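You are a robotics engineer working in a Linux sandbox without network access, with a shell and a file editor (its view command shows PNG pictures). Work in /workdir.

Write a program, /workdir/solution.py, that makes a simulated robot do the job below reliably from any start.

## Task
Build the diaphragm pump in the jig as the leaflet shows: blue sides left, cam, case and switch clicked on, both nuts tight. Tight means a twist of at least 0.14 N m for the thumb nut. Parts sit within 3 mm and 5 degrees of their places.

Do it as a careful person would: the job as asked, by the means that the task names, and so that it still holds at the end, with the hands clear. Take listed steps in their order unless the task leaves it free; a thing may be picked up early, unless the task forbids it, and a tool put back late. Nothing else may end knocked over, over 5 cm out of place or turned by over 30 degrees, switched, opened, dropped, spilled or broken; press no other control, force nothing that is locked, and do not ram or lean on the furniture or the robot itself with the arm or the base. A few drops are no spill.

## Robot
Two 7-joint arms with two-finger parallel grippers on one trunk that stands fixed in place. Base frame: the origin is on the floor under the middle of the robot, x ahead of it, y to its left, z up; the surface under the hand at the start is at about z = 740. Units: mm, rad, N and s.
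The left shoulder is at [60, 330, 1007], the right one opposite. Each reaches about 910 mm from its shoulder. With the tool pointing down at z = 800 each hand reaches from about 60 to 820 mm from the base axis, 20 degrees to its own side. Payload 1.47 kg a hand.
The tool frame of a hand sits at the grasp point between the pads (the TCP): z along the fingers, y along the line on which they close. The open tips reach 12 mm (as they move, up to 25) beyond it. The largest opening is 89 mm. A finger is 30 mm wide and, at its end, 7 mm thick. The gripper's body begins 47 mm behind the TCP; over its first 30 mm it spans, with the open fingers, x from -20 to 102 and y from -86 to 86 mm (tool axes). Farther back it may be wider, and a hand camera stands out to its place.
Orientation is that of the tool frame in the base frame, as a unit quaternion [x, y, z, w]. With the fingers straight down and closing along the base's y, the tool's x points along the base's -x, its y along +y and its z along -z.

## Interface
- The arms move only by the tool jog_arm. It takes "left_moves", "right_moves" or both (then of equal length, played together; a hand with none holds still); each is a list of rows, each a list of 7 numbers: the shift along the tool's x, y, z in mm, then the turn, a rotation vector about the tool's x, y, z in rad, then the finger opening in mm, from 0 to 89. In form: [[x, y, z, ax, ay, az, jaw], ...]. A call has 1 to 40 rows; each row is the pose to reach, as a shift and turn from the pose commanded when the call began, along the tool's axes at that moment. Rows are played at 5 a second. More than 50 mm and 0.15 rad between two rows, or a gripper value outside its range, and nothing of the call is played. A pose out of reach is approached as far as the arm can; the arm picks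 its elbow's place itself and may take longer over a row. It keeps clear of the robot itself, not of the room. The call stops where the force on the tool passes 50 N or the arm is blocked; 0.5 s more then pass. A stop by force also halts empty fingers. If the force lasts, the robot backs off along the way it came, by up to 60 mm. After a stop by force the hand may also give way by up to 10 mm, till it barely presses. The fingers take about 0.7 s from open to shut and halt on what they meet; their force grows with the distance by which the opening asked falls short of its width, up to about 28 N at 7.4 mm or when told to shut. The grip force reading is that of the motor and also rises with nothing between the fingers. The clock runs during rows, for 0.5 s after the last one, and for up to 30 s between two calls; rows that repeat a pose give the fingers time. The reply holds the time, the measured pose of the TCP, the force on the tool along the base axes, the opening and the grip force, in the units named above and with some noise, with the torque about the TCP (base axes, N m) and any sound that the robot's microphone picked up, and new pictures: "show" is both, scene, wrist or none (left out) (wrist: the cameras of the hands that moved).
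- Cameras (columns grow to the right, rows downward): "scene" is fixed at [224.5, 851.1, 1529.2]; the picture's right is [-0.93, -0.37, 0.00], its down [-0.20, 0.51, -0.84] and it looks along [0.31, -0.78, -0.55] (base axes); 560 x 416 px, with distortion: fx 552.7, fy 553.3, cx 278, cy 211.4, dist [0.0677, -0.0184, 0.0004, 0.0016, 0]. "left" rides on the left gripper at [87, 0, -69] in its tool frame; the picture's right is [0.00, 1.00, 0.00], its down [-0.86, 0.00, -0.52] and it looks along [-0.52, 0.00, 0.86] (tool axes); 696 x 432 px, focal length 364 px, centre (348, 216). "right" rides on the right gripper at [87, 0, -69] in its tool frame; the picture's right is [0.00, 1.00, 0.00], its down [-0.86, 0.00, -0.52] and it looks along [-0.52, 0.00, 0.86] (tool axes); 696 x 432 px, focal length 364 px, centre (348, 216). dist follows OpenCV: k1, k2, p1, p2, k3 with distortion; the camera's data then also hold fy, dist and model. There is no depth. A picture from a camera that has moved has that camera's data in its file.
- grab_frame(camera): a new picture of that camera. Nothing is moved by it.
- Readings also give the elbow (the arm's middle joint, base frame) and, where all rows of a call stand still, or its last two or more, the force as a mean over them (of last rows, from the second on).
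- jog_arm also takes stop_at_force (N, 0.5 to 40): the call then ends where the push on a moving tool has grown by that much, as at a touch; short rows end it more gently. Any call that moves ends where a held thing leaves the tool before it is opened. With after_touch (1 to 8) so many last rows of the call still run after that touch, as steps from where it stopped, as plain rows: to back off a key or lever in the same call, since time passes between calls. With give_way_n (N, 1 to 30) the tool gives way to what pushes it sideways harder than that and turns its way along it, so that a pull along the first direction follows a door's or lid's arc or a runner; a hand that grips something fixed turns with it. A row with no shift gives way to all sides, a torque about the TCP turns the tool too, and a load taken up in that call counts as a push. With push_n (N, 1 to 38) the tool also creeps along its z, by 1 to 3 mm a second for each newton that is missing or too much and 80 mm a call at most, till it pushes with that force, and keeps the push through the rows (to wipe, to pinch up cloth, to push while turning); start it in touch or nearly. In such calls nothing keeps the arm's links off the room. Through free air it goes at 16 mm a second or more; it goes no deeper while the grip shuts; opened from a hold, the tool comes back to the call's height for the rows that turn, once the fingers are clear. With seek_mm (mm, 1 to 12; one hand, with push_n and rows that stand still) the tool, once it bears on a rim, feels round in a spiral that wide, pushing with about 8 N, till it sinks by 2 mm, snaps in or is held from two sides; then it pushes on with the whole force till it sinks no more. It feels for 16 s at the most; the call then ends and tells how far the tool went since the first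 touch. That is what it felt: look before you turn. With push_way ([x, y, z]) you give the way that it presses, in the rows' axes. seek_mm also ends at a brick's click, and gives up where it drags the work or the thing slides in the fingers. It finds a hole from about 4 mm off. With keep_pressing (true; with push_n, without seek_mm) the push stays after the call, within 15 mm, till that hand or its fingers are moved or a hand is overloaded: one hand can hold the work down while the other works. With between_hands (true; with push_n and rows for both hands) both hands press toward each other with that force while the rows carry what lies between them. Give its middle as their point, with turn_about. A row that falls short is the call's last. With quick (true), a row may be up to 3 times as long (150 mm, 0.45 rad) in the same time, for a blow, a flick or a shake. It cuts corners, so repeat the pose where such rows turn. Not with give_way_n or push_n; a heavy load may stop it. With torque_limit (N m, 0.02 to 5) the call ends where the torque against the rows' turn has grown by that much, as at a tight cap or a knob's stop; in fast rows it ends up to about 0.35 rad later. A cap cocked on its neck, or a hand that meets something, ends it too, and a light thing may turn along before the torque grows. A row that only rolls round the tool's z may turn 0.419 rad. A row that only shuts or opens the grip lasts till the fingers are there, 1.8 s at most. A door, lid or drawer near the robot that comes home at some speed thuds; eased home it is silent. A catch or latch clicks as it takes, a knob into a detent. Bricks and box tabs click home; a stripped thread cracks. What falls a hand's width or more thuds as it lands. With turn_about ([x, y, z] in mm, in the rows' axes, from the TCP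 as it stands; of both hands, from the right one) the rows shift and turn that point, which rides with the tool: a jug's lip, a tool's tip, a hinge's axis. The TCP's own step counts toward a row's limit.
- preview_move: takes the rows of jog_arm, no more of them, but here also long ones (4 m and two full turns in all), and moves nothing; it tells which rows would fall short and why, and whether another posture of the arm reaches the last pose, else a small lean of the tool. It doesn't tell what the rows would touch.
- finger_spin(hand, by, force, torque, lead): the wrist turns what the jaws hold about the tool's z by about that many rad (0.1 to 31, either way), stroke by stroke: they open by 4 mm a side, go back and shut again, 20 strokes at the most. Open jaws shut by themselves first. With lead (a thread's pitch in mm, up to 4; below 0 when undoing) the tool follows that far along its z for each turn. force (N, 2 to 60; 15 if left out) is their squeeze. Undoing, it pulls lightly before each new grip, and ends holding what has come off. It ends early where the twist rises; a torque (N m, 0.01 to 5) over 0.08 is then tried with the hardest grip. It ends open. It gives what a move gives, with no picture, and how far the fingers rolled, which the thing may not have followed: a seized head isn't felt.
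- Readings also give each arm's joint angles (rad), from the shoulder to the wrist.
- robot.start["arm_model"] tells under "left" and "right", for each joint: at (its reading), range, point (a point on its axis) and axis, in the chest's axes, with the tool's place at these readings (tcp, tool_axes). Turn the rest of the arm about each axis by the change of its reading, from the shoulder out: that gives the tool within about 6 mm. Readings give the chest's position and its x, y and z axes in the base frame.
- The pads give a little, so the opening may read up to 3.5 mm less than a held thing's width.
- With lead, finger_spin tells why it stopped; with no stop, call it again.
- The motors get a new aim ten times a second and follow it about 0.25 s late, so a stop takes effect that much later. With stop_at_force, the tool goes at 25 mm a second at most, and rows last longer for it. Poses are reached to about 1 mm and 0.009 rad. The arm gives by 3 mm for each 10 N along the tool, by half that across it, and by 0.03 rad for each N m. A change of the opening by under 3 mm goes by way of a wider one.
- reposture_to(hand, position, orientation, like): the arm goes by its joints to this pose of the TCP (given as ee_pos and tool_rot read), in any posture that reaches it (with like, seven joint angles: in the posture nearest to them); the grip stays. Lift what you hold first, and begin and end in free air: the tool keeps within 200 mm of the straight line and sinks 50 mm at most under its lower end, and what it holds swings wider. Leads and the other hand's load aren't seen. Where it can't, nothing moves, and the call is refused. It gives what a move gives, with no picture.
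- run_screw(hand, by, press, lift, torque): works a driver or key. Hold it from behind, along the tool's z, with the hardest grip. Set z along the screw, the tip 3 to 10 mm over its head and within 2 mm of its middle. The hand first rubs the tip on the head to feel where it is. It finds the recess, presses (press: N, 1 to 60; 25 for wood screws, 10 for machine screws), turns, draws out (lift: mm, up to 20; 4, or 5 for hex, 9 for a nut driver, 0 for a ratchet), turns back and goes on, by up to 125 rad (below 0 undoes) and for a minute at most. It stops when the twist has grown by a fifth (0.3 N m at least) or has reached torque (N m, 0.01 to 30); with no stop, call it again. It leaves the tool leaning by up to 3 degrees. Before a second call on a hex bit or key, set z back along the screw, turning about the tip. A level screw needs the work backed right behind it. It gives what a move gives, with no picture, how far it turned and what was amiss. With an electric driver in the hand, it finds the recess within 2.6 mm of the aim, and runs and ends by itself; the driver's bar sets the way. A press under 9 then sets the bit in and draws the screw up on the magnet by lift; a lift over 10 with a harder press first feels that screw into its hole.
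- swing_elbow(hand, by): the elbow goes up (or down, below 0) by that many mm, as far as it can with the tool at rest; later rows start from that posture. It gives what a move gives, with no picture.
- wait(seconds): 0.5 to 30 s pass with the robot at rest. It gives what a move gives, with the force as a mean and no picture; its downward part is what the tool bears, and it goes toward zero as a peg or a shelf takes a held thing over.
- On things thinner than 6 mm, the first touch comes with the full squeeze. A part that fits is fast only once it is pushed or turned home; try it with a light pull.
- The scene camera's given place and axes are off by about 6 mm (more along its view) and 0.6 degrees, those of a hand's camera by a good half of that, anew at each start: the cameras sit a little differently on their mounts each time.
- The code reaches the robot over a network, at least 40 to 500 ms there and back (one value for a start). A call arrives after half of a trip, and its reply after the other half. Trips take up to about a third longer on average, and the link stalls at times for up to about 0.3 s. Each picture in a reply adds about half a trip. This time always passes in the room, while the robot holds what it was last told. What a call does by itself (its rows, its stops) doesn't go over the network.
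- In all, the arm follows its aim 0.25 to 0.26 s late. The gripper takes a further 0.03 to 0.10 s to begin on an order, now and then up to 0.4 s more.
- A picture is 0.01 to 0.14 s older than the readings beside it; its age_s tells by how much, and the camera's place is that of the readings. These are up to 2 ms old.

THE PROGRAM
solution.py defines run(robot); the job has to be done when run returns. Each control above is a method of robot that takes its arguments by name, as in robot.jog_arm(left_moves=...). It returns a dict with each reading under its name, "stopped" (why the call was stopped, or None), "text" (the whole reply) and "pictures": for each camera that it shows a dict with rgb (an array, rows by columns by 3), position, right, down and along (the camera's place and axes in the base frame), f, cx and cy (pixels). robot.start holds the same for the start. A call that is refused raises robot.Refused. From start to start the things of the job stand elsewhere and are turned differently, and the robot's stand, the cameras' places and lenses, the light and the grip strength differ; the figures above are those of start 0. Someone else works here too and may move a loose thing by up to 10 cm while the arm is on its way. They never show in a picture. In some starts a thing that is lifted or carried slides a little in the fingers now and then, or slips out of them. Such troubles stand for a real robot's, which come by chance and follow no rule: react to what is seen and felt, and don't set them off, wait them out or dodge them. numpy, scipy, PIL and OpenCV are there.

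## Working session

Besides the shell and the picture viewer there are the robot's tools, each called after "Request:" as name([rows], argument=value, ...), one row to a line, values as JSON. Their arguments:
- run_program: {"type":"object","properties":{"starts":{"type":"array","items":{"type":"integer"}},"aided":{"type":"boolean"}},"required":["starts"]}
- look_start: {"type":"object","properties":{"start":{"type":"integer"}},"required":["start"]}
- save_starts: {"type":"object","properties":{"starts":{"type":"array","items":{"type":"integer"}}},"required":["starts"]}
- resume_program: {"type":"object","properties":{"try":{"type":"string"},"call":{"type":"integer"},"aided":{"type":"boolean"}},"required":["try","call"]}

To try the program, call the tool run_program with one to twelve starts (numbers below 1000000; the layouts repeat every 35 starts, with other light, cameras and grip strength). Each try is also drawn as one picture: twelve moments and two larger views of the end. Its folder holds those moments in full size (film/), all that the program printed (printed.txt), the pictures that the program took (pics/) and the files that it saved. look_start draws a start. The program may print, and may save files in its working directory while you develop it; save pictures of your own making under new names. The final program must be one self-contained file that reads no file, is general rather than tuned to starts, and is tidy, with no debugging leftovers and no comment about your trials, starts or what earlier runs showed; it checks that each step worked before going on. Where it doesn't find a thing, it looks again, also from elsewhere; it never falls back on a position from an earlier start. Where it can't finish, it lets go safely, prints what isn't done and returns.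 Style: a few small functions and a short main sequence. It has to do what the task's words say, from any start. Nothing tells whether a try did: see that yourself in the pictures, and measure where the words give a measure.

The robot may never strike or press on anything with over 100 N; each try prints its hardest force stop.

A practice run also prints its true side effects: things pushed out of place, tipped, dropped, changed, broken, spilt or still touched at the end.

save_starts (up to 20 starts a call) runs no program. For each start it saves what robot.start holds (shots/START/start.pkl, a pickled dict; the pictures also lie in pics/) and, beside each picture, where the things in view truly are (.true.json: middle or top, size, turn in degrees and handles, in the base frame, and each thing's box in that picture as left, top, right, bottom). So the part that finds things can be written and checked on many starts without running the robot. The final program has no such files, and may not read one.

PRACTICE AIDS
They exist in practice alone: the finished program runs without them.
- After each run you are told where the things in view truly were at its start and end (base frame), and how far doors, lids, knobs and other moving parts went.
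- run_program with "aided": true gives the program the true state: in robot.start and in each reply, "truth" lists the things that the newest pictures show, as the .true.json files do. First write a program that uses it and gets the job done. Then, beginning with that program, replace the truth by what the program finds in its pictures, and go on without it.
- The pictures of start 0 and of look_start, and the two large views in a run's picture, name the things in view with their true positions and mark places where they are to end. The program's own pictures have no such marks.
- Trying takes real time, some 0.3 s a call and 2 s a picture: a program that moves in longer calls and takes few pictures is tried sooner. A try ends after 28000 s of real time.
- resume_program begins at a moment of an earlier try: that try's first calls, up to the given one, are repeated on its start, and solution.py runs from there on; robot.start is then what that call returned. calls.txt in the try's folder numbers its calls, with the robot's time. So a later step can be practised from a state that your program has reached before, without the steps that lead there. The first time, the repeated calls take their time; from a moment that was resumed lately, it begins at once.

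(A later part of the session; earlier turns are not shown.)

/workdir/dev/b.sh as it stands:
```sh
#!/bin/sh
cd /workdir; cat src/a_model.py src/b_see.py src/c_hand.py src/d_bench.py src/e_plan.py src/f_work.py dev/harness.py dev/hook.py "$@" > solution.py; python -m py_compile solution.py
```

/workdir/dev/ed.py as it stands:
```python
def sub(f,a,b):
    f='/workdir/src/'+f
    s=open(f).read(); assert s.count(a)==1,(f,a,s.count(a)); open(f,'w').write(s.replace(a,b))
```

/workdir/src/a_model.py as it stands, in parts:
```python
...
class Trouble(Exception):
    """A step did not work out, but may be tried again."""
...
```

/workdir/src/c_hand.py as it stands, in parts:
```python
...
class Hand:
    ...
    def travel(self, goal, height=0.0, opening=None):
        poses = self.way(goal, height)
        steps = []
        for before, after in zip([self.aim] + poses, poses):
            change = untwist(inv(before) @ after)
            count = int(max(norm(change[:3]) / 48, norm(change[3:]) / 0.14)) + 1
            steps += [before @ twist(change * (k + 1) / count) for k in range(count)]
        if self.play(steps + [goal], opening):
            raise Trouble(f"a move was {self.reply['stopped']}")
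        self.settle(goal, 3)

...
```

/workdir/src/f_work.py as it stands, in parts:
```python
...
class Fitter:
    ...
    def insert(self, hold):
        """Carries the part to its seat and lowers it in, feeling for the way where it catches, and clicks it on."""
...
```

```bash
cd /workdir; cat src/d_bench.py src/e_plan.py
```

```text
# ---------------------------------------------------------------- the bench

CORNER, SIZE = np.array([220, -520]), (760, 1040)       # the map's first cell and its extent, a cell a millimetre
WORK_AREA = ((-100, 0), (315, 345))                     # where things may fall: middle, from the jig, and half extent
BOLDEST_FIRST = (HOLDER, VALVE_PLATE, HEAD, CASE, MOTOR, WOBBLE, SWITCH, CAM, NUT, BLUE_VALVE, RED_VALVE)


def cells(points):
    """The map's rows and columns for points of the room."""
    index = np.clip(np.rint(points[..., :2] - CORNER).astype(int), 0, np.subtract(SIZE, 1))
    return index[..., 0], index[..., 1]


@cache
def gripper_points(opening, width):
    """Points on the lower side of gripper and wrist, from the opening down to the width, in the tool's frame."""
    tip, inner, outer = tip_reach(width), width / 2 + 2, opening / 2
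    paired = [((-15, inner, tip - 40), (15, outer + 8.5, tip)), ((-12, inner, tip - 60), (12, outer + 18, tip - 38)),
              ((-20, 0, -47), (20, outer + 42, -47)), ((20, 0, -47), (104, 24, -47)), ((-42, 0, -77), (42, 55, -77)),
              ((-55, 0, -200), (-55, 50, -100)), ((-100, 0, -290), (-100, 110, -235))]
    points = np.concatenate([grid(*(np.linspace(a, b, int(np.ceil((b - a) / 5)) + 1) for a, b in zip(*box)))
                             for box in paired])
    return np.r_[points, points * (1, -1, 1), ring(48, -78, count=60), ring(58, -78, count=72)]


class Bench:
    """What is known of the table: the jig, the pump so far, the loose parts and what is in the way."""

    def __init__(self):
        self.jig = self.pump = None                     # the pump has a little play in the jig
        self.built, self.loose = [], {step: None for step in STEPS}
        self.standing = set()                           # the loose parts that are known to stand upright
        self.dead_ends = []                             # the step and pose of each find that could not be taken
        self.mat, self.slopes = np.zeros(SIZE, bool), np.zeros(SIZE, np.float32)

    def things(self, without=None):
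        """(kind, pose) of all that stands on the table."""
        loose = [(step.kind, place) for step, place in self.loose.items() if step is not without and place is not None]
        return [(JIG, self.jig), *((step.kind, self.pump @ step.seat) for step in self.built), *loose]

    @property
    def lid(self):
        """The step that put the topmost square part on the pump, or None."""
        return next((step for step in self.built[::-1] if step.kind in (CASE, HOLDER, VALVE_PLATE, HEAD)), None)

    def follow_pump(self, views):
        """Notes how the pump stands in close pictures. Tightening a nut turns it clockwise."""
        lid, shown = self.lid, [step for step in self.built if step is self.lid or step.kind is NUT]
        lines = np.concatenate([step.kind.edges + ((step.seat - lid.seat)[:3, 3], (0, 0, 0)) for step in shown])
        fits = [fit(views, lines, self.pump @ lid.seat @ pose(yaw=yaw), doubt(lid.kind, 1.5, 1.5, 0.02), reaches=reaches)
                for yaw, reaches in product((0, -0.06, -0.12), ((4, 3, 2, 1.5), (8, 6, 4, 3, 2, 1.5)))]
        seen, _, met = max(fits, key=itemgetter(2))
        trace_("pump", untwist(inv(self.jig @ lid.seat) @ seen) * (1, 1, 1, 1e2, 1e2, 1e2), met)
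        if met > 0.3:
            self.pump = flat(seen)

    def chart(self, views):
        """Maps the bare mat. Wide things beside it, like the leaflet, are taken to rise steeply from their rims."""
        ground = grid(*(first + np.arange(0, size, 2) + 0.5 for first, size in zip(CORNER, SIZE)), [TABLE])
        seen = np.max([view.sample(view.colours["mat"], ground) for view in views], 0).reshape(SIZE[0] // 2, -1) > 0.6
        seen = cv2.morphologyEx(np.uint8(seen), cv2.MORPH_OPEN, disc(1))
        _, labels, sizes, _ = cv2.connectedComponentsWithStats(seen)
        other = np.uint8(labels != 1 + sizes[1:, cv2.CC_STAT_AREA].argmax())
        wide = other & cv2.dilate(cv2.morphologyEx(other, cv2.MORPH_OPEN, disc(25)), disc(11))
        wide, other = (cv2.resize(mask, SIZE[::-1], interpolation=cv2.INTER_NEAREST) for mask in (wide, other))
        self.mat = other == 0
        self.slopes = (10 + 1.7 * cv2.distanceTransform(wide, cv2.DIST_L2, 5)) * wide

    def heights(self, things):
        """The map of how high things stand over the table."""
        heights, bands = np.zeros(SIZE, np.float32), []
        for kind, place in things:
            bands += [apply(place, np.r_[one, other]) for _, one, other in kind.bands]
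        for band in sorted(bands, key=lambda band: band[:, 2].max()):
            cv2.fillConvexPoly(heights, cv2.convexHull(np.int32(np.c_[cells(band)[::-1]])), band[:, 2].max() - TABLE)
        return np.maximum(heights, self.slopes)

    def gauge(self, without):
        """A function that tells how many millimetres, up to eight, some points keep from the other things."""
        heights, layers = self.heights(self.things(without)), []
        heights[heights == 0] = -100
        for margin in range(1, 9):
            heights = cv2.dilate(heights, disc(1) if margin % 2 else np.ones((3, 3)))
            layers.append(TABLE + heights + margin)
        layers = np.dstack(layers)
        return lambda points: (points[:, 2:] > layers[cells(points)]).all(0).sum()

    def room(self, step):
        """The map of how much bare mat a part would have around it."""
        free = self.mat & (self.heights(self.things(step)) == 0)
        return cv2.distanceTransform(np.uint8(free), cv2.DIST_L2, 5) - step.kind.radius

    def free_spots(self, step):
        """Places of bare mat between the jig and the robot, the roomiest first."""
        room = self.room(step)
        places = self.jig[:2, 3] + grid(np.arange(-280, -40, 20), np.arange(-260, 180, 20))
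        places = places[room[cells(places)] > 20]
        worth = np.minimum(room[cells(places)], 60) - 0.1 * norm(places - self.jig[:2, 3] + (180, 60), axis=1)
        return [pose(x, y, TABLE) for x, y in places[np.argsort(-worth)]]

    def top_between(self, start, goal):
        """The height of the tallest thing near the straight way between two poses."""
        way = np.linspace(start[:2, 3], goal[:2, 3], 30)
        near = [(kind, place) for kind, place in self.things()
                if norm(way - place[:2, 3], axis=1).min() < kind.radius + 110]
        return max([TABLE + 30] + [apply(place, kind.points)[:, 2].max() for kind, place in near])

    def places(self, kind, things, around=None, radius=None):
        """The spots of the table at which a part could stand."""
        places = grid(*(first + np.arange(0, size, 3 if kind.symmetry else 1.5) for first, size in zip(CORNER, SIZE)))
        if around is not None:
            places = places[norm(places - around[:2, 3], axis=1) < radius]
        taken = cv2.dilate(np.uint8(self.heights(things) > 0), disc(min(10, int(kind.radius - 2))))
        return places[taken[cells(places)] == 0]

    def masked(self, views):
        """The pictures without the pump, whose parts look like loose ones."""
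        pump = [apply(place, kind.points * (1.05, 1.05, 1)) for kind, place in self.things()[1:1 + len(self.built)]]
        return [copy(view).hide(pump) for view in views] if pump else views

    def put(self, step, place, standing=False):
        """Notes where a loose part is; None if that is not known."""
        self.loose[step] = place
        self.standing = self.standing | {step} if standing else self.standing - {step}

    def update(self, views):
        """Forgets the places at which the pictures show bare mat, and looks for the parts that have none."""
        views = self.masked(views)
        for step, place in self.loose.items():
            if place is not None and bareness(views, step.kind, place) > 0.75:
                self.put(step, None)
        for step in sorted(self.loose, key=lambda step: BOLDEST_FIRST.index(step.kind)):
            if self.loose[step] is None:
                self.loose[step] = self.find(step, views)

    def find(self, step, views, around=None, radius=None):
        """The pose of a loose part that stands in the pictures, or None."""
        return find(views, step.kind, self.places(step.kind, self.things(step), around, radius))

    def blots(self, step, views, around=None, radius=None):
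        """The few spots, on the table or on things, that show most of a part's colour with nothing to explain it."""
        kind, things = step.kind, self.things(step)
        feet = grid(*(first + np.arange(0, size, 2) for first, size in zip(CORNER, SIZE))).reshape(SIZE[0] // 2, -1, 2)
        feet = np.dstack([feet, TABLE + cv2.erode(self.heights(things), disc(3))[::2, ::2]])
        middles = feet + (0, 0, (kind.radius + kind.height) / 3)
        shown, sights = 0, 0.5
        for view in views:
            rays = middles - view.eye
            behind = view.eye + rays * (view.eye[2] - TABLE) / np.maximum(-rays[..., 2:], 1)
            sight = view.sample(view.clear, middles) * (self.slopes[cells(behind)] == 0)
            shown += sight * view.sample(evidence(view, kind, things)[kind.colour].clip(0), middles)
            sights += sight
        shown *= (self.slopes[::2, ::2] == 0) / sights
        score = cv2.GaussianBlur(shown, (0, 0), kind.radius / 4) - cv2.GaussianBlur(shown, (0, 0), kind.radius)
        score *= (np.abs(feet[..., :2] - self.jig[:2, 3] - WORK_AREA[0]) < WORK_AREA[1]).all(2)
        if around is not None:
            score *= norm(feet[..., :2] - around[:2, 3], axis=2) < radius
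        for other, place in self.dead_ends:
            score[norm(feet[..., :2] - place[:2, 3], axis=2) < kind.radius + 20] *= 0.5 if other is step else 1
        found = []
        while len(found) < 3 and score.max() > 0.08:
            foot = feet[np.unravel_index(score.argmax(), score.shape)]
            trace_("blot", foot, score.max())
            found.append(pose(*foot))
            score *= norm(feet[..., :2] - foot[:2], axis=2) > kind.radius + 20
        return found

    def crowded(self, step, place):
        """Whether other things stand near enough to prop or hide a part at this place."""
        return any(apart(place, other) < kind.radius + step.kind.radius + 5 for kind, other in self.things(step))

    def in_seat(self, step, place):
        off = untwist(inv(self.jig @ step.seat) @ place)
        return norm(off[:2]) < 2.8 and -3.5 < off[2] < step.proud + 0.7 and norm(off[3:]) < 0.08

    def seated(self, step, views):
        """The pose at which the pictures show a part in its seat, or None."""
        kind, seat = step.kind, self.pump @ step.seat
        seen, _, met = best_fit(views, kind.edges, seat, doubt(kind, 1.5, 1.5, 0.02), reaches=(8, 6, 4, 3, 2, 1.5))
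        trace_("inspect", untwist(inv(self.jig @ step.seat) @ seen) * (1, 1, 1, 1e2, 1e2, 1e2), met)
        return seen if met > (0.28 if kind.symmetry else 0.42) and self.in_seat(step, seen) else None

    def fallen(self, step, views, guess):
        """The pose of a part that lies anyhow near a spot, and whether the pictures bear it out."""
        kind, blots = step.kind, self.blots(step, views, guess, 50)
        if not blots:
            return None, False
        propped = kind.radius > 15 and self.crowded(step, blots[0])
        maps = [evidence(view, kind, self.things(step)) for view in views]
        place, share = attitude(views, maps, kind, blots[0][:3, 3], propped)
        trace_("study fallen", place[:3, 3], place[:3, 2], share, propped)
        if propped and place[2, 2] > 0.3:
            exact, _, met = best_fit(views, kind.edges, place, doubt(kind, 3, 3, 0.1), reaches=(12, 8, 6, 4, 3, 2, 1.5))
            trace_("study exact", exact[:3, 3], exact[:3, 2], met)
            if met > (0.35 if kind.symmetry else 0.5):
                return exact, True
        return place, share > 0 and self.slopes[cells(apply(place, kind.middle))] == 0

    def study(self, step, views, guess):
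        """A part's pose near a spot that the pictures show from all sides, or None; and whether it stands upright."""
        kind, masked = step.kind, self.masked(views)
        seated = self.seated(step, views) if apart(guess, self.jig) < JIG.radius else None
        if seated is not None:
            return seated, False
        upright, met = self.find(step, masked, guess, 110), 0
        if upright is not None:
            upright, _, met = best_fit(masked, kind.edges, upright, doubt(kind, 1.5, 0.1, 0.001), reaches=(3, 2, 1.5))
            trace_("study upright", untwist(upright), met)
        place, likely = self.fallen(step, views, guess) if met < 0.42 else (None, False)
        level = place is not None and place[2, 2] > 0.99
        if (met > 0.3 and not likely) or (met > 0 and level and norm((place - upright)[:3, 3]) < 3):
            return flat(upright), True
        if kind is HOLDER and level and upright is None and not self.crowded(step, place):
            place = place @ kind.over                   # what looked like its diaphragm is the hollow underneath
        return place if likely else None, False


# ---------------------------------------------------------------- planning

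SPARE = 13                                      # how much wider than a part the fingers come down
MOST_LEAN = 1.1                                 # the most that the hand can lean close to the table
LEANS = (0, 0.15, -0.15, 0.3, -0.3, 0.45, -0.45, 0.6, -0.6)


@dataclass
class Hold:
    """A hand's hold on a part."""
    hand: Hand
    step: Step
    width: float
    tool: np.ndarray                # the tool's pose in the part's frame
    place: np.ndarray               # the part's pose on the table
    cost: float
    goal: np.ndarray = None         # where it is to be set down, if not in its seat
    view: View = None               # the picture taken when the fingers had shut


def effort(hand, gauge, width, tool):
    """What it costs to bring the open fingers to a pose; infinite if the arm or the room falls short."""
    strain = hand.strain(tool)
    room = gauge(apply(tool, gripper_points(width + SPARE, width))) if strain < np.inf else 0
    return strain + 0.2 * (8 - room) ** 2 if room > 1 else np.inf


def best_first(holds):
    return sorted((hold for hold in holds if hold.cost < np.inf), key=lambda hold: hold.cost)


def seating_holds(hands, gauge, step, place, seat):
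    """The holds with which a part can go from its place right to its seat."""
    holds = []
    for hand, grip in product(hands, step.grips):
        tool = grip.tool()
        seating = hand.strain(raised(seat, step.entry + 5) @ tool)
        if seating < np.inf:
            holds += [Hold(hand, step, grip.width, tool, alike, seating + effort(hand, gauge, grip.width, alike @ tool))
                      for alike in place @ step.kind.turns]
    return best_first(holds)


def carrying_holds(hands, gauge, step, place):
    """All holds with which a part can be taken from its place, with a leaning hand if need be."""
    holds = []
    for hand, grip, lean in product(hands, step.kind.grips, LEANS):
        tool = grip.tool(lean)
        holds += [Hold(hand, step, grip.width, tool, alike, effort(hand, gauge, grip.width, alike @ tool))
                  for alike in place @ step.kind.turns]
    return best_first(holds)


def plan_moving(hands, bench, step):
    """A hold on a standing part and a roomy place to set it down at, from where it is easily seated; or None."""
    gauge, place, seat = bench.gauge(step), bench.loose[step], bench.pump @ step.seat
    for hold, spot in product(carrying_holds(hands, gauge, step, place)[:3], bench.free_spots(step)[:25]):
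        turn = hold.hand.heading(spot[:2, 3]) - hold.hand.heading(place[:2, 3])
        for extra in (0, 0.5, -0.5, 1, -1, 1.6, -1.6, 2.3, -2.3, 3.1):
            goal = spot @ pose(yaw=yaw_of(hold.place) + turn + extra)
            if effort(hold.hand, gauge, hold.width, goal @ hold.tool) < 5:
                onward = seating_holds(hands, gauge, step, goal, seat)
                if onward and onward[0].cost < 4.5:
                    return replace(hold, goal=goal)
    return None


def plan_seating(hands, bench, step):
    """The hold to take a standing part to its seat with, or first to a better place; or None."""
    direct = seating_holds(hands, bench.gauge(step), step, bench.loose[step], bench.pump @ step.seat)[:1]
    moving = None if direct and direct[0].cost < 5 else plan_moving(hands, bench, step)
    return direct[0] if direct and (moving is None or direct[0].cost < moving.cost + 4) else moving


def easiest_hold(hands, step, grips, place):
    hand, grip = min(product(hands, grips), key=lambda pair: pair[0].strain(place @ pair[1].tool()))
    return Hold(hand, step, grip.width, grip.tool(), place, 0)


def plan_reseating(hands, bench, step):
    """The hold on a part that has dropped into its seat; None if it has not."""
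    place = bench.loose[step]
    return easiest_hold(hands, step, step.grips, place) if bench.in_seat(step, place) else None


def grounded(kind, place):
    """A part's pose, moved so that it rests on the origin."""
    _, across, up = apply(place, kind.points).T
    return pose(-apply(place, kind.middle)[0], -(across.min() + across.max()) / 2, -up.min()) @ place


def righting_turns(kind, lying, lean):
    """(angle, cost) of turns about y that stand a part up, or lay it on its side if it is upside down, or leave it."""
    fallen = (np.arctan2(-lying[0, 2], lying[2, 2]) + 2.6) % TURN - 2.6
    if fallen < 2.6:
        wanted, steady = fallen, 0.6 * kind.tipping
    else:
        wanted, steady = fallen - QUARTER, 0.12 if kind.symmetry else 0.25
    turn = min(wanted, lean + MOST_LEAN)
    useful = abs(lying[1, 2]) < 0.3 < wanted < turn + steady
    return [(0, 25), (turn, 2 * ((wanted - turn) / steady) ** 2)][:1 + useful]


def righting_holds(hands, gauge, step, place):
    """Holds on a fallen part, with the fingers closing level. Their goals are for a wrist on the origin's +x side."""
    kind, holds, ahead = step.kind, [], place[:3, 2] if tilt_of(place) > 0.3 else place[:3, 0]
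    axis = np.linspace((0, 0, kind.waist), (0, 0, kind.height), 10)
    sides = 4 if kind.symmetry or tilt_of(place) > 0.5 else 16
    for side, lean in product(range(sides), (0, 0.1, 0.2, 0.3, 0.45, 0.6)):
        lying = grounded(kind, pose(yaw=TURN * side / sides - np.arctan2(ahead[1], ahead[0])) @ place)
        width = round(np.ptp(apply(lying, kind.points)[:, 1]))
        lows = np.linspace(1.5, apply(lying, kind.middle)[2], 4, endpoint=False)
        for turn, cost in righting_turns(kind, lying, lean) if width + SPARE < 89 else ():
            turned, tip = grounded(kind, twist([0, 0, 0, 0, turn, 0]) @ lying), tip_reach(width)
            for low, aside in product(lows, range(-14, 15, 1 if turn else 4)):
                tool = inv(lying) @ Grip(0, width, low, aside).tool(lean)
                along, _, deep = apply(inv(tool), axis).T
                depths = np.minimum(15 - np.abs(along), tip - deep).clip(0, 5)
                bite = (depths.mean() + depths.max()) / 2
                drop = max(0, 1.5 - apply(turned @ tool, spots(tip, (-15, 0), (15, 0)))[:, 2].min())
                if bite > 2 and drop < 7:
                    holds += [Hold(hand, step, width, tool, place, goal=raised(turned, drop),
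                                   cost=cost + 0.8 * drop + 20 / bite + effort(hand, gauge, width, place @ tool))
                              for hand in hands]
    return best_first(holds)


def plan_righting(hands, bench, step):
    """A hold on a fallen part and the pose to set it down in; or None."""
    gauge, free = bench.gauge(step), bench.free_spots(step)
    holds = righting_holds(hands, gauge, step, bench.loose[step])
    for hold in sorted({hold.hand: hold for hold in holds[::-1]}.values(), key=lambda hold: hold.cost):
        goals = [spot @ pose(yaw=hold.hand.heading(spot[:2, 3]) + hold.hand.sign * roll) @ hold.goal
                 for spot, roll in product(free, (3.65, 3.4))]
        costs = [effort(hold.hand, gauge, hold.width, goal @ hold.tool) + 0.005 * rank
                 for rank, goal in enumerate(goals)]
        if min(costs, default=np.inf) < np.inf:
            return replace(hold, goal=goals[np.argmin(costs)])
    return None


def plan_dragging(hands, bench, step):
    """The shut finger tips on top of a part that is hemmed in on the table, and the way out; or None."""
    place, gauge, room = bench.loose[step], bench.gauge(step), bench.room(step)
    points, holds = apply(place, step.kind.points), []
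    top = points[points[:, 2] > points[:, 2].max() - 1].mean(0)
    for shift in ring(30, 0, count=12) if points[:, 2].min() < TABLE + 12 else ():
        gains = np.diff(room[cells(np.linspace(top, top + shift, 4))])
        if gains.min() >= 0 and gains.sum() > 5:
            for hand, yaw, lean, aside in product(hands, np.arange(0, TURN, 0.2), LEANS, (-10, 0, 10)):
                tipped = twist([aside, 0, 0, lean, 0, 0]) @ pose(0, 7 * np.sign(lean), tip_reach(0))
                tool = pose(*top, yaw) @ tipped @ FLIP
                cost = sum(effort(hand, gauge, 0, raised(end, 15)) for end in (tool, pose(*shift) @ tool))
                holds.append(Hold(hand, step, 0, inv(place) @ tool, place, cost + 0.2 * abs(aside) - 0.5 * gains.sum(),
                                  goal=pose(*shift) @ place))
    return next(iter(best_first(holds)), None)
```

```bash
cd /workdir; cat src/f_work.py; cat dev/harness.py dev/hook.py dev/x_resume2.py | head -c 6000
```

```text
# ---------------------------------------------------------------- the work

HOVER = 70
NUT_TORQUE = 0.17                               # N m; a nut counts as tight from 0.14 on
SURVEY = ((440, 220, 0.15, -0.3), (660, 220, 0.15, -0.2), (700, 220, 3.1, 0.5), (680, 30, 2.8, 0.5),
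          (570, 40, 2.8, 0.4), (690, 40, 0.15, -0.1), (470, 40, 0.15, -0.3))     # x, y, roll and lean of each look
ROUND_THE_JIG = ((250, 0.2, 0), (180, 0.2, 0.3), (180, 0.9, 0), (190, 1.8, -0.2), (230, 1.8, 0.2), (180, 3, 0))
ROUND_A_PART = ((0.2, 0.25), (1.6, 0), (3.0, -0.25), (4.4, 0))
FEELING_SHIFTS = np.r_[np.zeros((1, 3)), ring(1, 0, count=6), ring(2, 0, count=10), ring(3, 0, count=12)]


class Fitter:
    """The two hands at the bench."""

    def __init__(self, robot):
        self.bench, self.sounds, self.flaws = Bench(), Counter(), []
        self.hands = [Hand(robot, side, self.sounds) for side in ("left", "right")]
        self.busy = self.hold = None                    # the hand that is not at rest, and what it holds

    @property
    def clicks(self):
        """The clicks heard in this step, less the pops of parts that came off again."""
        return self.sounds["snap"] - self.sounds["pop"]

    def nearest(self, point):
        return min(self.hands, key=lambda hand: norm(hand.shoulder - point))

    def go(self, hand, goal, opening=None, load=25.0):
        """Takes a hand to the goal, with its load clear of all things and the other hand at rest."""
        if self.busy not in (None, hand):
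            self.busy.travel(self.busy.rest)
        self.busy = hand
        if hand.twisted and self.hold is None:
            hand.unfold()
        top = TABLE + 90 if self.bench.jig is None else self.bench.top_between(hand.aim, goal)
        hand.travel(goal, top + load + 12, opening)

    def look_at(self, hand, target, distance, roll, lean=0.0):
        lowest = TABLE + 100 if self.bench.jig is None else self.bench.top_between(pose(*target), pose(*target)) + 35
        while hand.facing(target, distance, roll, lean)[2, 3] < lowest:
            distance += 5
        self.go(hand, hand.facing(target, distance, roll, lean), 89)
        return hand.look()

    def sweep(self, turn=0.0):
        """Pictures of the whole table, one after the other, each with its hand."""
        for hand, (x, y, roll, lean) in product(self.hands, SURVEY):
            yield hand, self.look_at(hand, np.array([x, y * hand.sign, TABLE]), 320, roll + turn, lean)

    def survey(self):
        """Finds the jig, sets the cameras right by it, maps the table and finds the parts."""
        for turn in (0, 1.2):
            seen = list(self.sweep(turn))
            places = grid(np.arange(400, 800, 3), np.arange(-300, 300, 3))
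            finds = [find for _, view in seen for find in detect(view, JIG, places)]
            score, guess = max(finds, key=itemgetter(0), default=(0, None))
            if score > 0.4:
                break
        else:
            raise Stuck("the jig was not found")
        first = self.calibrate(self.hands[1], guess)
        both = first + self.calibrate(self.hands[0], flat(first))
        self.bench.jig = self.bench.pump = flat(both / 2)
        for hand, view in seen:
            view.mount = hand.mount
        self.bench.chart([view for _, view in seen])
        self.bench.update([view for _, view in seen])
        self.bench.standing = {step for step, place in self.bench.loose.items() if place is not None}

    def calibrate(self, hand, guess):
        """Finds from pictures of the jig how the hand's camera sits, and returns the jig's pose."""
        for turn in (0, 0.4, 0.8):
            views = [self.look_at(hand, guess[:3, 3] + (0, 0, 25), distance, roll + turn, lean)
                     for distance, roll, lean in ROUND_THE_JIG]
            jig, mount, met = best_fit(views, JIG.edges, guess, spread=[4, 4, 1, 0.003, 0.003, 0.1],
                                       mount_spread=[4, 4, 4, 0.008, 0.008, 0.008], reaches=(12, 8, 6, 4, 3, 2, 1.5))
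            trace_("calibrate", hand.side, untwist(jig), untwist(inv(hand.given_mount) @ mount) * (1, 1, 1, 1e3, 1e3, 1e3), met)
            if met > 0.33:
                hand.mount = mount
                return jig
        raise Stuck(f"the {hand.side} camera did not get a clear sight of the jig")

    def examine(self, step, guess):
        """Looks at a spot from all sides; tells whether the part is there."""
        target, gauge, views = apply(guess, step.kind.middle), self.bench.gauge(step), []
        hand = self.nearest(target)
        for roll, lean in ROUND_A_PART:
            for distance in 2 * step.kind.radius + np.arange(140, 300, 10):
                if gauge(apply(raised(hand.facing(target, distance, roll, lean), -20), gripper_points(89, 89))) == 8:
                    break
            views.append(self.look_at(hand, target, distance, roll, lean))
        self.bench.update(views)
        place, standing = self.bench.study(step, views, guess)
        if place is not None and place[:3, 2] @ guess[:3, 2] < -0.5:
            if step.kind is CAM or step.kind is HEAD and tilt_of(place) > 1:     # its two ends are easily mistaken
                place, standing = place @ step.kind.over, False
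        self.bench.put(step, place, standing)
        return place is not None

    def search(self, step):
        """Finds where and how a part lies: where it was last seen, below the busy hand, or anywhere on the table."""
        bench, below, seat = self.bench, np.r_[self.busy.tool[:2, 3], TABLE], self.bench.pump @ step.seat

        def nearby(turn):
            hand = self.nearest(below)
            for roll, lean in ((3, 0.3), (0.8, -0.2)):
                yield hand, self.look_at(hand, below, 280, roll + turn, lean)

        if bench.loose[step] is not None and self.examine(step, bench.loose[step]):
            return
        if apart(pose(*below), seat) < JIG.radius and self.examine(step, seat):
            return
        for looks in (nearby(0), nearby(1.2), self.sweep(), self.sweep(1.2)):
            views = [view for _, view in looks]
            bench.update(views)
            glimpsed = [] if bench.loose[step] is None else [bench.loose[step]]
            if any(self.examine(step, guess) for guess in glimpsed + bench.blots(step, views)):
                return
        raise Stuck(f"the {step.kind.name} was not found")

    def locate(self, hold):
        """Makes sure from above that a part still stands at its place, and notes exactly where."""
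        step, kind, view = hold.step, hold.step.kind, hold.hand.look()
        self.bench.update([view])
        views = self.bench.masked([view])
        guesses, found = [hold.place], self.bench.find(step, views, hold.place, 8)
        if found is not None:
            guesses.append(min(found @ kind.turns, key=lambda alike: abs(yaw_of(inv(hold.place) @ alike))))
        spread = doubt(kind, 2, 0.1, 0.001)
        fits = [fit(views, kind.edges, guess, spread, reaches=(6, 4, 3, 2, 1.5)) for guess in guesses]
        place, _, met = max(fits, key=itemgetter(2))
        trace_("hover", untwist(inv(hold.place) @ place), [round(float(f[2]), 2) for f in fits])
        if met < 0.33 or abs(yaw_of(inv(hold.place) @ place)) > 0.15:
            self.bench.standing.discard(step)
            raise Trouble(f"the {kind.name} has been moved")
        hold.place = flat(place)
        self.bench.put(step, hold.place, standing=True)

    def take(self, hold):
        """Shuts the fingers on a part and, if it is upright, notes how it lies in them."""
        hand, kind, standing = hold.hand, hold.step.kind, hold.step in self.bench.standing
        trace_("plan", kind.name, hand.side, untwist(hold.place)[[0, 1, 5]], "roll", hand.roll(hold.place @ hold.tool), "lean", tilt_of(hold.place @ hold.tool), "cost", hold.cost, "goal", hold.goal is not None and (hold.goal[:3, 3], hold.goal[2, 2].round(2)))
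        tool = hold.place @ hold.tool
        wider = not standing and effort(hand, self.bench.gauge(hold.step), hold.width + 10, tool) < np.inf
        self.go(hand, hand.within_reach(raised(tool, HOVER)), hold.width + SPARE + 10 * wider)
        if standing:
            self.locate(hold)
            tool = hold.place @ hold.tool
        self.bench.standing.discard(hold.step)
        if hand.lower(raised(tool, kind.height), 6) or hand.lower(tool, 6):
            hand.snags.append(tool)
            raise Trouble(f"the fingers met something on the way to the {kind.name}")
        hand.settle(tool, 0.8)
        hand.set_opening(hold.width - 12)
        gripped = hand.holds(hold.width)
        if gripped and (standing or hold.goal is None):
            hold.view, spread = hand.look(), doubt(kind, 1, 0.2, 0.005)
            place, _, met = best_fit([hold.view], kind.edges, hold.place, spread, reaches=(5, 3, 2, 1.5))
            trace_("taken", untwist(inv(hold.place) @ place), met, hand.width)
            gripped, hold.tool = met > 0.22, inv(place) @ hold.view.tool
        if not gripped:
            self.let_go(hold)
            raise Trouble(f"the fingers missed the {kind.name}")
        self.bench.put(hold.step, None)
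        self.hold = hold

    def check_grip(self, hold, rows_allowed):
        """Checks that the part has not slid in the fingers."""
        kind = hold.step.kind
        rows, alike = slide(hold.view, hold.hand.look(), apply(hold.view.tool @ inv(hold.tool), kind.outline))
        trace_("carried", rows, alike, hold.hand.width)
        if not hold.hand.holds(hold.width) or abs(rows) > rows_allowed or alike < 0.3:
            raise Trouble(f"the {kind.name} slid in the fingers")

    def let_go(self, hold):
        """Takes the load off, opens the fingers and lifts them clear."""
        hand, self.hold = hold.hand, None
        hand.aim = raised(hand.tool, np.clip(0.3 * hand.reply[hand.side + "_force"][2], 0, 6))
        hand.set_opening(max(hand.width, hold.width) + SPARE if hand.holds() else hold.width + SPARE)
        hand.rise(HOVER)

    def set_down(self, hold, place):
        """Carries the part to a place on the table and lets go of it once it touches."""
        hand, tool = hold.hand, place @ hold.tool
        self.go(hand, raised(tool, 20), load=tool[2, 3] - TABLE + 5 if hold.view else 110)
        hand.lower(raised(tool, -2), 3)
        held, as_planned = hand.holds(), place is hold.goal and hold.view is not None
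        self.let_go(hold)
        self.bench.put(hold.step, place if held else None, standing=held and as_planned)

    def make_safe(self):
        """After a mishap: puts back what is left in the fingers, or else lifts them clear."""
        hand, hold = self.busy, self.hold
        if hold is not None and hand.holds():
            self.set_down(hold, hold.place)
        elif hand.tool[2, 3] < TABLE + 2 * HOVER:
            hand.rise(TABLE + 2 * HOVER - hand.tool[2, 3])
        self.hold = None

    def drag(self, hold):
        """Draws a part along the table under the shut finger tips."""
        hand, tool = hold.hand, hold.place @ hold.tool
        trace_("drag", hand.side, hold.place[:3, 3], hold.goal[:3, 3], hand.roll(tool), tilt_of(tool), tool[:3, 3])
        self.bench.put(hold.step, hold.goal)
        self.go(hand, hand.within_reach(raised(tool, 30)), 1)
        hand.lower(raised(tool, -4), 2)
        if abs(hand.tool[2, 3] - tool[2, 3]) < 3:
            hand.aim = raised(hand.tool, -0.7)
            hand.play(hand.line(hold.goal @ inv(hold.place) @ hand.aim, 3), stop_at_force=10)
        hand.rise(HOVER)

    def make_room(self, step):
        """Moves away the nearest loose part that keeps the fingers from this one, or else draws this one out."""
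        gaps = {other: apart(self.bench.loose[other], self.bench.loose[step]) - other.kind.radius - step.kind.radius
                for other in self.bench.standing - {step}}
        for other in sorted(gaps, key=gaps.get):
            hold = plan_moving(self.hands, self.bench, other) if gaps[other] < 60 else None
            if hold is not None:
                self.take(hold)
                self.set_down(hold, hold.goal)
                return
        hold = plan_dragging(self.hands, self.bench, step)
        if hold is None:
            self.bench.dead_ends.append((step, self.bench.loose[step]))
            self.bench.put(step, None)
            raise Trouble(f"there is no room to take hold of the {step.kind.name}")
        self.drag(hold)

    def press(self, hand, step):
        """Pushes down, harder and harder, while a click is wanting."""
        for force in (8, 13, 18):
            if self.clicks < step.clicks:
                hand.play([hand.aim] * 5, push_n=force)

    def insert(self, hold):
        """Carries the part to its seat and lowers it in, feeling for the way where it catches, and clicks it on."""
        hand, step, seat = hold.hand, hold.step, self.bench.pump @ hold.step.seat

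        def gap():
            if not hand.holds(hold.width):
                raise Trouble(f"the {step.kind.name} slipped out of the fingers")
            trace_("gap", untwist(inv(seat) @ hand.tool @ inv(hold.tool)), self.clicks)
            return (hand.tool @ inv(hold.tool))[2, 3] - seat[2, 3]

        self.go(hand, raised(seat, step.entry + 5) @ hold.tool, load=hold.tool[2, 3])
        self.check_grip(hold, 2)
        height = step.entry + 3
        for shift in FEELING_SHIFTS:
            aim = seat @ pose(*shift)
            hand.settle(raised(aim, height) @ hold.tool)
            hand.lower(raised(aim, -1) @ hold.tool, 4)
            if gap() > step.proud:
                hand.play([hand.aim] * 4, push_n=7)
            if gap() < step.proud or step.clicks and self.clicks > 0:
                break
            height = gap() + 2
            hand.play([raised(hand.tool, 3.5)] * 2)
            self.check_grip(hold, 5)
        else:
            raise Trouble(f"the {step.kind.name} does not go into its seat")
        if step.clicks:
            self.press(hand, step)
        if step.clicks and not self.sounds["snap"]:
            if step.kind is CAM:
                hold.place, hold.tool = hold.place @ CAM.over, CAM.over @ hold.tool
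            raise Trouble(f"the {step.kind.name} did not click on")

    def spin(self, hold):
        """Spins a nut down its stud, with the finger tips just over the head's boss."""
        hand, seat, self.hold = hold.hand, self.bench.pump @ hold.step.seat, None
        for lead in (0.8, 0.1, 0.1, 0.1, 0.1):
            hand.note(hand.robot.finger_spin(hand=hand.side, by=13, lead=lead, force=25, torque=NUT_TORQUE))
            hand.aim, why = hand.tool, hand.reply["stopped"] or ""
            hand.set_opening(hold.width + 10)
            if "twist" in why:
                return
            if "nothing" in why:
                raise Trouble("the thumb nut came off its stud")
            hand.settle(hand.upright((*seat[:2, 3], seat[2, 3] + 10 + tip_reach(hold.width)), hand.roll(hand.tool)))

    def wring(self, hold, limit):
        """Gives a nut a slow turn with a deep grip beside the boss; tells whether it withstood this twist."""
        hand, seat = hold.hand, self.bench.pump @ hold.step.seat
        strokes = [[seat @ grip.tool() @ pose(yaw=angle) for angle in np.arange(-0.4, 0.41, 0.04)]
                   for grip in both_ways([-QUARTER / 2], hold.width, 3.5)]
        stroke = min(strokes, key=lambda stroke: hand.strain(stroke[0]) + hand.strain(stroke[-1]))
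        hand.travel(raised(stroke[0], 12))
        hand.lower(stroke[0], 5)
        hand.set_opening(0)
        gripped = hand.holds(hold.width)
        stopped = gripped and hand.play(stroke, torque_limit=limit)
        hand.set_opening(hold.width + 10)
        trace_("stroke", limit, untwist(inv(stroke[0]) @ hand.tool), stopped)
        if not gripped:
            raise Trouble("the thumb nut came off its stud")
        return "torque" in (stopped or "")

    def tighten(self, hold):
        """Runs a nut down, makes sure that it is tight and gives it a little more."""
        self.spin(hold)
        if not any(self.wring(hold, NUT_TORQUE) for _ in range(30)):
            self.flaws.append("a thumb nut was not felt to be tight")
        for _ in range(3):
            self.wring(hold, 1.5 * NUT_TORQUE)

    def inspect(self, step, hand, turn):
        """Tells from two pictures whether the part sits in its seat, and notes how the pump stands now."""
        seat, roll = self.bench.pump @ step.seat, hand.roll(hand.tool)
        height = max(self.bench.top_between(seat, seat) + 30, seat[2, 3] + step.kind.height + 65)
        views = []
        for roll in roll + np.sign(2 - roll) * np.array([turn, turn + 1.4]):
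            self.go(hand, hand.within_reach(hand.upright((*seat[:2, 3], height), roll)), 89)
            views.append(hand.look())
        seated = self.bench.seated(step, views) is not None
        if self.bench.lid is not None and (seated or self.bench.lid is not step):
            self.bench.follow_pump(views)
        return seated

    def mount(self, hold):
        """Seats and fastens the part in the fingers.

        A click, a tight thread or a long way in proves its seat; else the pictures must.
        """
        step, bench = hold.step, self.bench
        if not (step.clicks and self.clicks > 0):
            self.insert(hold)
        if step.kind is NUT:
            self.tighten(hold)
        self.let_go(hold)
        del bench.loose[step]
        bench.built.append(step)
        seen = any(self.inspect(step, hold.hand, turn) for turn in (0, 0.5))
        if not (seen or step.clicks or step.kind is NUT or step.entry > 20):
            bench.put(bench.built.pop(), None)
            raise Trouble(f"the {step.kind.name} does not sit right")

    def advance(self, step):
        """Brings a part one move nearer to its seat: stands it up, gives it room, shifts it, or mounts it."""
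        bench = self.bench
        if step not in bench.standing:
            self.search(step)
        plan = plan_seating if step in bench.standing else plan_reseating
        hold = plan(self.hands, bench, step) or plan_righting(self.hands, bench, step)
        if hold is None:
            self.make_room(step)
        else:
            self.take(hold)
            self.mount(hold) if hold.goal is None else self.set_down(hold, hold.goal)

    def true_up(self, step):
        """Takes the pump by its free corners, turns it to the middle of its play and clicks on what has popped off."""
        bench = self.bench
        hold = easiest_hold(self.hands, bench.lid, CORNER_GRIPS, bench.pump @ bench.lid.seat)
        hand, tool = hold.hand, hold.place @ hold.tool
        self.go(hand, hand.within_reach(raised(tool, HOVER)), hold.width + SPARE)
        if hand.lower(tool, 6):
            raise Trouble("the fingers met something on the way to the pump's corners")
        hand.settle(tool)
        hand.set_opening(hold.width - 12)
        bench.pump = pose(*bench.pump[:3, 3], yaw_of(bench.jig))
        hand.play([bench.pump @ bench.lid.seat @ hold.tool] * 3)
        trace_("true up", hand.width, hand.reply[hand.side + "_force"], hand.reply[hand.side + "_wrist_torque"])
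        self.press(hand, step)
        self.let_go(hold)
        self.inspect(bench.lid, hand, 0)

    def attempt(self, action, step):
        try:
            self.make_safe()
            action(step)
        except (Trouble, self.busy.robot.Refused) as trouble:
            print(f"Mishap: {trouble}.")

    def fit_on(self, step):
        """Does one step of the leaflet, with more tries where something goes wrong."""
        self.sounds.clear()
        for _ in range(16):
            self.attempt(self.advance, step)
            if step in self.bench.built:
                return
        raise Stuck(f"the {step.kind.name} could not be fitted")

    def check_pump(self, step):
        """Makes sure after a step that the clicks still hold and, after the last, that the pump stands straight."""
        for allowed in (0.02, 0.05, 0.08):
            askew = step is STEPS[-1] and abs(yaw_of(inv(self.bench.jig) @ self.bench.pump)) > allowed
            if not askew and self.clicks >= step.clicks:
                return
            if self.bench.lid is not None:
                self.attempt(self.true_up, step)
        self.flaws.append("the pump stands askew" if askew else "a part has popped out of its click")


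def run(robot):
    fitter = Fitter(robot)
    try:
        for hand in fitter.hands:
            hand.unfold()
        fitter.survey()
        for step in STEPS:
            fitter.fit_on(step)
            fitter.check_pump(step)
    except (Trouble, Stuck, robot.Refused) as reason:
        missing = [step.kind.name for step in STEPS if step not in fitter.bench.built]
        fitter.flaws.append(f"{reason}; not fitted: {', '.join(missing)}")
    if fitter.busy is not None:
        with suppress(Trouble, robot.Refused):
            fitter.make_safe()
            fitter.busy.travel(fitter.busy.rest, opening=89)
    print(f"Not done: {'; '.join(fitter.flaws)}." if fitter.flaws else "The pump is built.")


# ---- dev harness
import pickle, io, base64, zlib, time, traceback
np.set_printoptions(precision=2, suppress=True, linewidth=190)
LOG = open('log.txt', 'w')
def log(*a):
    LOG.write(" ".join(map(str, a)) + "\n"); LOG.flush()
class Proxy:
    def __init__(self, robot, n=0):
        self._r, self.n, self.start, self.Refused, self.last, self.truth = robot, n, robot.start, robot.Refused, robot.start, {}
        self.told = set()
    def __getattr__(self, name):
        f = getattr(self._r, name)
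        def call(**kw):
            self.n += 1
            r = f(**kw)
            if 'left_ee_pos' in r: self.last = r
            if name == 'grab_frame' and r.get('truth'):
                self.truth = r['truth']
                for t in (self.truth['things'] if isinstance(self.truth, dict) else self.truth)[:12]:
                    key = (t['name'], round(t['centre'][0] / 10), round(t['centre'][1] / 10))
                    if abs(t.get('tilt', 0)) > 8 and key not in self.told and t['name'] in NAMES:
                        self.told.add(key); log('   TRUTH', {k: v for k, v in t.items() if k != 'box'})
            side = kw.get('hand') or ('left' if 'left_moves' in kw else 'right' if 'right_moves' in kw else None)
            opts = {k: v for k, v in kw.items() if not k.endswith('_moves') and k != 'hand'}
            if side and name not in ('preview_move', 'reposture_to') and (opts or r.get('stopped') or r.get('heard') or VERBOSE):
                extra = [l for l in r['text'].split('\n') if not l.startswith(('left_', 'right_', 'time_s', 'chest', 'left joints', 'right joints'))]
                extra = [l.replace('; the commanded pose is now the measured one', '') for l in extra]
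                log(f'   #{self.n} t{r["time_s"]:.0f} {name} {side} {opts} pos', np.array(r[side + '_ee_pos']), 'F', np.array(r[side + '_force']), 'T', np.array(r[side + '_wrist_torque']), 'w', r[side + '_width'], 'g', r[side + '_grasp_force'], '|', ' '.join(extra)[:400])
            return r
        return call
VERBOSE = False
NAMES = ('large motor','wobble plate','diaphragm holder','valve plate','blue inlet valve','red outlet valve','pump head','brass cam','crank case','thumb nut','pressure switch')
_robot = [None]
def save(name, obj):
    named = {id(v): k for k, v in globals().items() if isinstance(v, Kind) or (isinstance(v, type) and v.__module__ == Kind.__module__)}
    named.update({id(st): f'STEPS[{i}]' for i, st in enumerate(STEPS)})
    class P(pickle.Pickler):
        def persistent_id(self, o):
            return 'robot' if o is _robot[0] else named.get(id(o))
        def reducer_override(self, o):
            if id(type(o)) in named and not isinstance(o, (Kind, Proxy, Step)):
                return type(o).__new__ if False else object.__new__, (type(o),), {k: v for k, v in o.__dict__.items() if k not in ('colours',) or True}
            return NotImplemented
    b = io.BytesIO(); P(b).dump((_robot[0].n, _n[0], obj))
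    open(f'st_{name}_{_robot[0].n}.pkl', 'wb').write(zlib.compress(b.getvalue(), 1))
    log(f'== saved {name} at call {_robot[0].n}')
def restore(path):
    class U(pickle.Unpickler):
        def persistent_load(self, k):
            return _robot[0] if k == 'robot' else eval(k, globals())
    _robot[0].n, _n[0], obj = U(io.BytesIO(zlib.decompress(open(path, 'rb').read()))).load()
    return obj
_n = [0]
_look = Hand.look
def _logged_look(self, *a, **k):
    v = _look(self, *a, **k); _n[0] += 1
    pickle.dump(dict(side=self.side, pic=dict(rgb=v.rgb.astype('u1'), f=v.focal, cx=v.centre[0] + .5, cy=v.centre[1] + .5), tool=v.tool, mount=v.mount, opening=self.width, truth=_robot[0].truth), open(f'v{_n[0]:03d}.pkl', 'wb'))
    log(f'   view {_n[0]} {self.side} call {_robot[0].n}')
    return v
Hand.look = _logged_look
def wrap(robot):
    _robot[0] = Proxy(robot)
    return _robot[0]

_travel = Hand.travel
_joints = []
def _logged_travel(self, goal, *a, **k):
    j0 = self.reply[self.side + '_joint angles']
    try:
        _travel(self, goal, *a, **k)
        _joints.append(self.reply[self.side + '_joint angles'])
        if self.twisted: log('TWISTED', self.side, _joints[-1], goal[:3, 3], round(self.roll(goal), 2), round(tilt_of(goal), 2))
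    except Trouble:
        log('TRAVEL FAILED', self.side, 'goal', goal[:3, 3], 'roll', self.roll(goal), 'tilt', tilt_of(goal), 'at', self.tool[:3, 3], self.roll(self.tool), tilt_of(self.tool), 'joints', j0, '->', self.reply[self.side + '_joint angles'], self.reply[self.side + '_elbow'], '|', ' '.join(l for l in self.reply['text'].split('\n') if not l.startswith(('left_', 'right_', 'time_s', 'chest'))))
        raise
Hand.travel = _logged_travel

def resume(path, hands=lambda S: S.hands):
    S = restore(path)
    r = _robot[0].wait(seconds=0.5)
    for h in hands(S):
        h.note(r); log('resync', h.side, untwist(inv(h.aim) @ h.tool)); h.aim = h.tool
    return S

def trace_(*a):
    log(f'[{_robot[0].n}]', *[round(float(x), 2) if isinstance(x, (float, np.floating)) else x for x in a])
_print = print
def print(*a, **k):
    log('PRINT', *a); _print(*a, **k)
_fit_on = Fitter.fit_on
def _saved_fit_on(self, step):
    save(f'step{STEPS.index(step)}', self)
    t = time.process_time()
    _fit_on(self, step)
    log(f'== done {step.kind.name}, cpu {time.process_time() - t:.0f}')
Fitter.fit_on = _saved_fit_on
_run = run
def run(robot):
    try:
        _run(wrap(robot))
    except Exception:
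        log(traceback.format_exc()); raise
    if _joints: log('JOINTS', np.min(_joints, 0), np.max(_joints, 0))

# ---- dev only: go on from a moment of a run without saved states
import glob, json, os
def rebuild(robot, name, k, side):
    start = pickle.load(open('/workdir/shots/1/start.pkl', 'rb'))
    r = robot.wait(seconds=0.5)
    robot.start = {**start, **r, 'pictures': {s: robot.grab_frame(camera=s)['pictures'][s] for s in ('left', 'right')}}
    F = Fitter(robot)
    files = iter(f for f in sorted(glob.glob(f'/workdir/runs/{name}/pics/*.json'), key=lambda f: 
```

```bash
cd /workdir; cat dev/x_resume2.py; python - <<'E'
import sys; sys.path.insert(0,'dev')
from ed import sub
sub('c_hand.py', '''raise Trouble(f"a move was {self.reply['stopped']}")''', '''raise Trouble(f"a move was {self.reply['stopped'].split(';')[0]}")''')
E
sh dev/b.sh dev/x_resume2.py; sed -n 450,470p runs/041_start121/calls.txt | cut -c1-200
```

```text
# ---- dev only: go on from a moment of a run without saved states
import glob, json, os
def rebuild(robot, name, k, side):
    start = pickle.load(open('/workdir/shots/1/start.pkl', 'rb'))
    r = robot.wait(seconds=0.5)
    robot.start = {**start, **r, 'pictures': {s: robot.grab_frame(camera=s)['pictures'][s] for s in ('left', 'right')}}
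    F = Fitter(robot)
    files = iter(f for f in sorted(glob.glob(f'/workdir/runs/{name}/pics/*.json'), key=lambda f: int(os.path.basename(f).split('_')[0])) if '/000_' not in f)
    def look_at(hand, *a):
        f = next(files); p = json.load(open(f)); p['rgb'] = cv2.imread(f[:-4] + 'png')[..., ::-1].copy()
        assert hand.side in f
        return View(p, hand.camera_of(p) @ inv(hand.given_mount), hand.mount, 89)
    F.look_at = look_at; F.survey(); del F.look_at
    for st in STEPS[:k]:
        del F.bench.loose[st]; F.bench.built.append(st); F.bench.standing.discard(st)
    F.busy = F.hands[side]
    return F
def run(robot):
    name, k, side, n, prep = CASES[min(CASES, key=lambda t: abs(t - robot.start['time_s']))]
    try:
        F = rebuild(wrap(robot), name, k, side)
        prep(F)
        for step in STEPS[k:k + n]: F.fit_on(step); F.check_pump(step)
        print(F.flaws)
    except Exception:
        log(traceback.format_exc()); raise
def _popped(F):
    F.sounds['pop'] += 1
    F.bench.pump = F.bench.jig @ pose(yaw=0.035)
    F.inspect(STEPS[9], F.busy, 0); F.check_pump(STEPS[9])
CASES = {329.4: ('041_start118', 1, 0, 1, lambda F: F.bench.put(STEPS[1], None)), 1010.2: ('041_start121', 10, 1, 2, _popped)}
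450 993.4 s jog_arm
451 996.5 s jog_arm
452 998.1 s jog_arm
453 999.7 s jog_arm
454 1004.5 s jog_arm
455 1006.1 s jog_arm
456 1007.6 s jog_arm
457 1009.4 s jog_arm
458 1010.2 s jog_arm
459 1013.3 s reposture_to
460 1018.0 s jog_arm
461 1019.1 s wait
462 1019.2 s grab_frame
463 1024.1 s jog_arm
464 1025.2 s wait
465 1025.3 s grab_frame
466 1031.4 s jog_arm
467 1032.5 s wait
468 1032.7 s grab_frame
469 1036.9 s jog_arm
470 1038.6 s jog_arm
```

Request:
resume_program(try="041_start121", call=458, aided=true)

```text
start 121: the program ran to its end; ended at 1490 s after 155 calls; force stops 0; side effects: none; picture: runs/045_start121/film.png
truly, at the start (base frame, mm): large motor middle [765.0, -73.0, 772.0], turned -94.0 degrees; wobble plate middle [716.0, -154.0, 748.0], turned 41.0 degrees; diaphragm holder middle [522.0, 159.0, 747.0], turned 113.0 degrees; valve plate middle [420.0, -131.0, 746.0], turned 141.0 degrees; blue inlet valve middle [530.0, -152.0, 748.0], turned -86.0 degrees; red outlet valve middle [604.0, -292.0, 748.0], turned 98.0 degrees; pump head middle [705.0, -241.0, 751.0], turned -106.0 degrees; brass cam middle [818.0, 123.0, 745.0], turned 153.0 degrees; crank case middle [680.0, 135.0, 775.0], turned -99.0 degrees; thumb nut middle [473.0, 16.0, 747.0], turned 158.0 degrees; thumb nut middle [531.0, -97.0, 747.0], turned 72.0 degrees; pressure switch middle [533.0, -35.0, 753.0], turned -74.0 degrees; piped intake weight middle [707.0, 264.0, 757.0], turned 90.0 degrees; short intake tube middle [712.0, 315.0, 760.0]
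truly, at the end (base frame, mm): large motor middle [660.0, -25.0, 778.0], turned -92.0 degrees; diaphragm holder middle [660.0, -25.0, 817.0], turned 90.0 degrees; valve plate middle [659.0, -26.0, 830.0], turned -90.0 degrees; pump head middle [660.0, -26.0, 847.0], turned -90.0 degrees; crank case middle [660.0, -25.0, 826.0], turned -90.0 degrees; thumb nut middle [641.0, -6.0, 859.0], turned 109.0 degrees; thumb nut middle [679.0, -44.0, 859.0], turned 25.0 degrees; pressure switch middle [660.0, -26.0, 865.0], turned -63.0 degrees; pump leaflet middle [949.0, -25.0, 873.0], turned -90.0 degrees; pump clamp middle [545.0, 590.0, 752.0], turned -90.0 degrees; piped intake weight middle [707.0, 264.0, 757.0], turned 90.0 degrees; short intake tube middle [712.0, 315.0, 760.0]; leaded battery cell middle [717.0, 438.0, 765.0], turned -180.0 degrees; red cell wire middle [734.0, 422.0, 757.0]; black cell wire middle [736.0, 417.0, 757.0]; bare housing half middle [595.0, 655.0, 748.0], turned -90.0 degrees
[]
```

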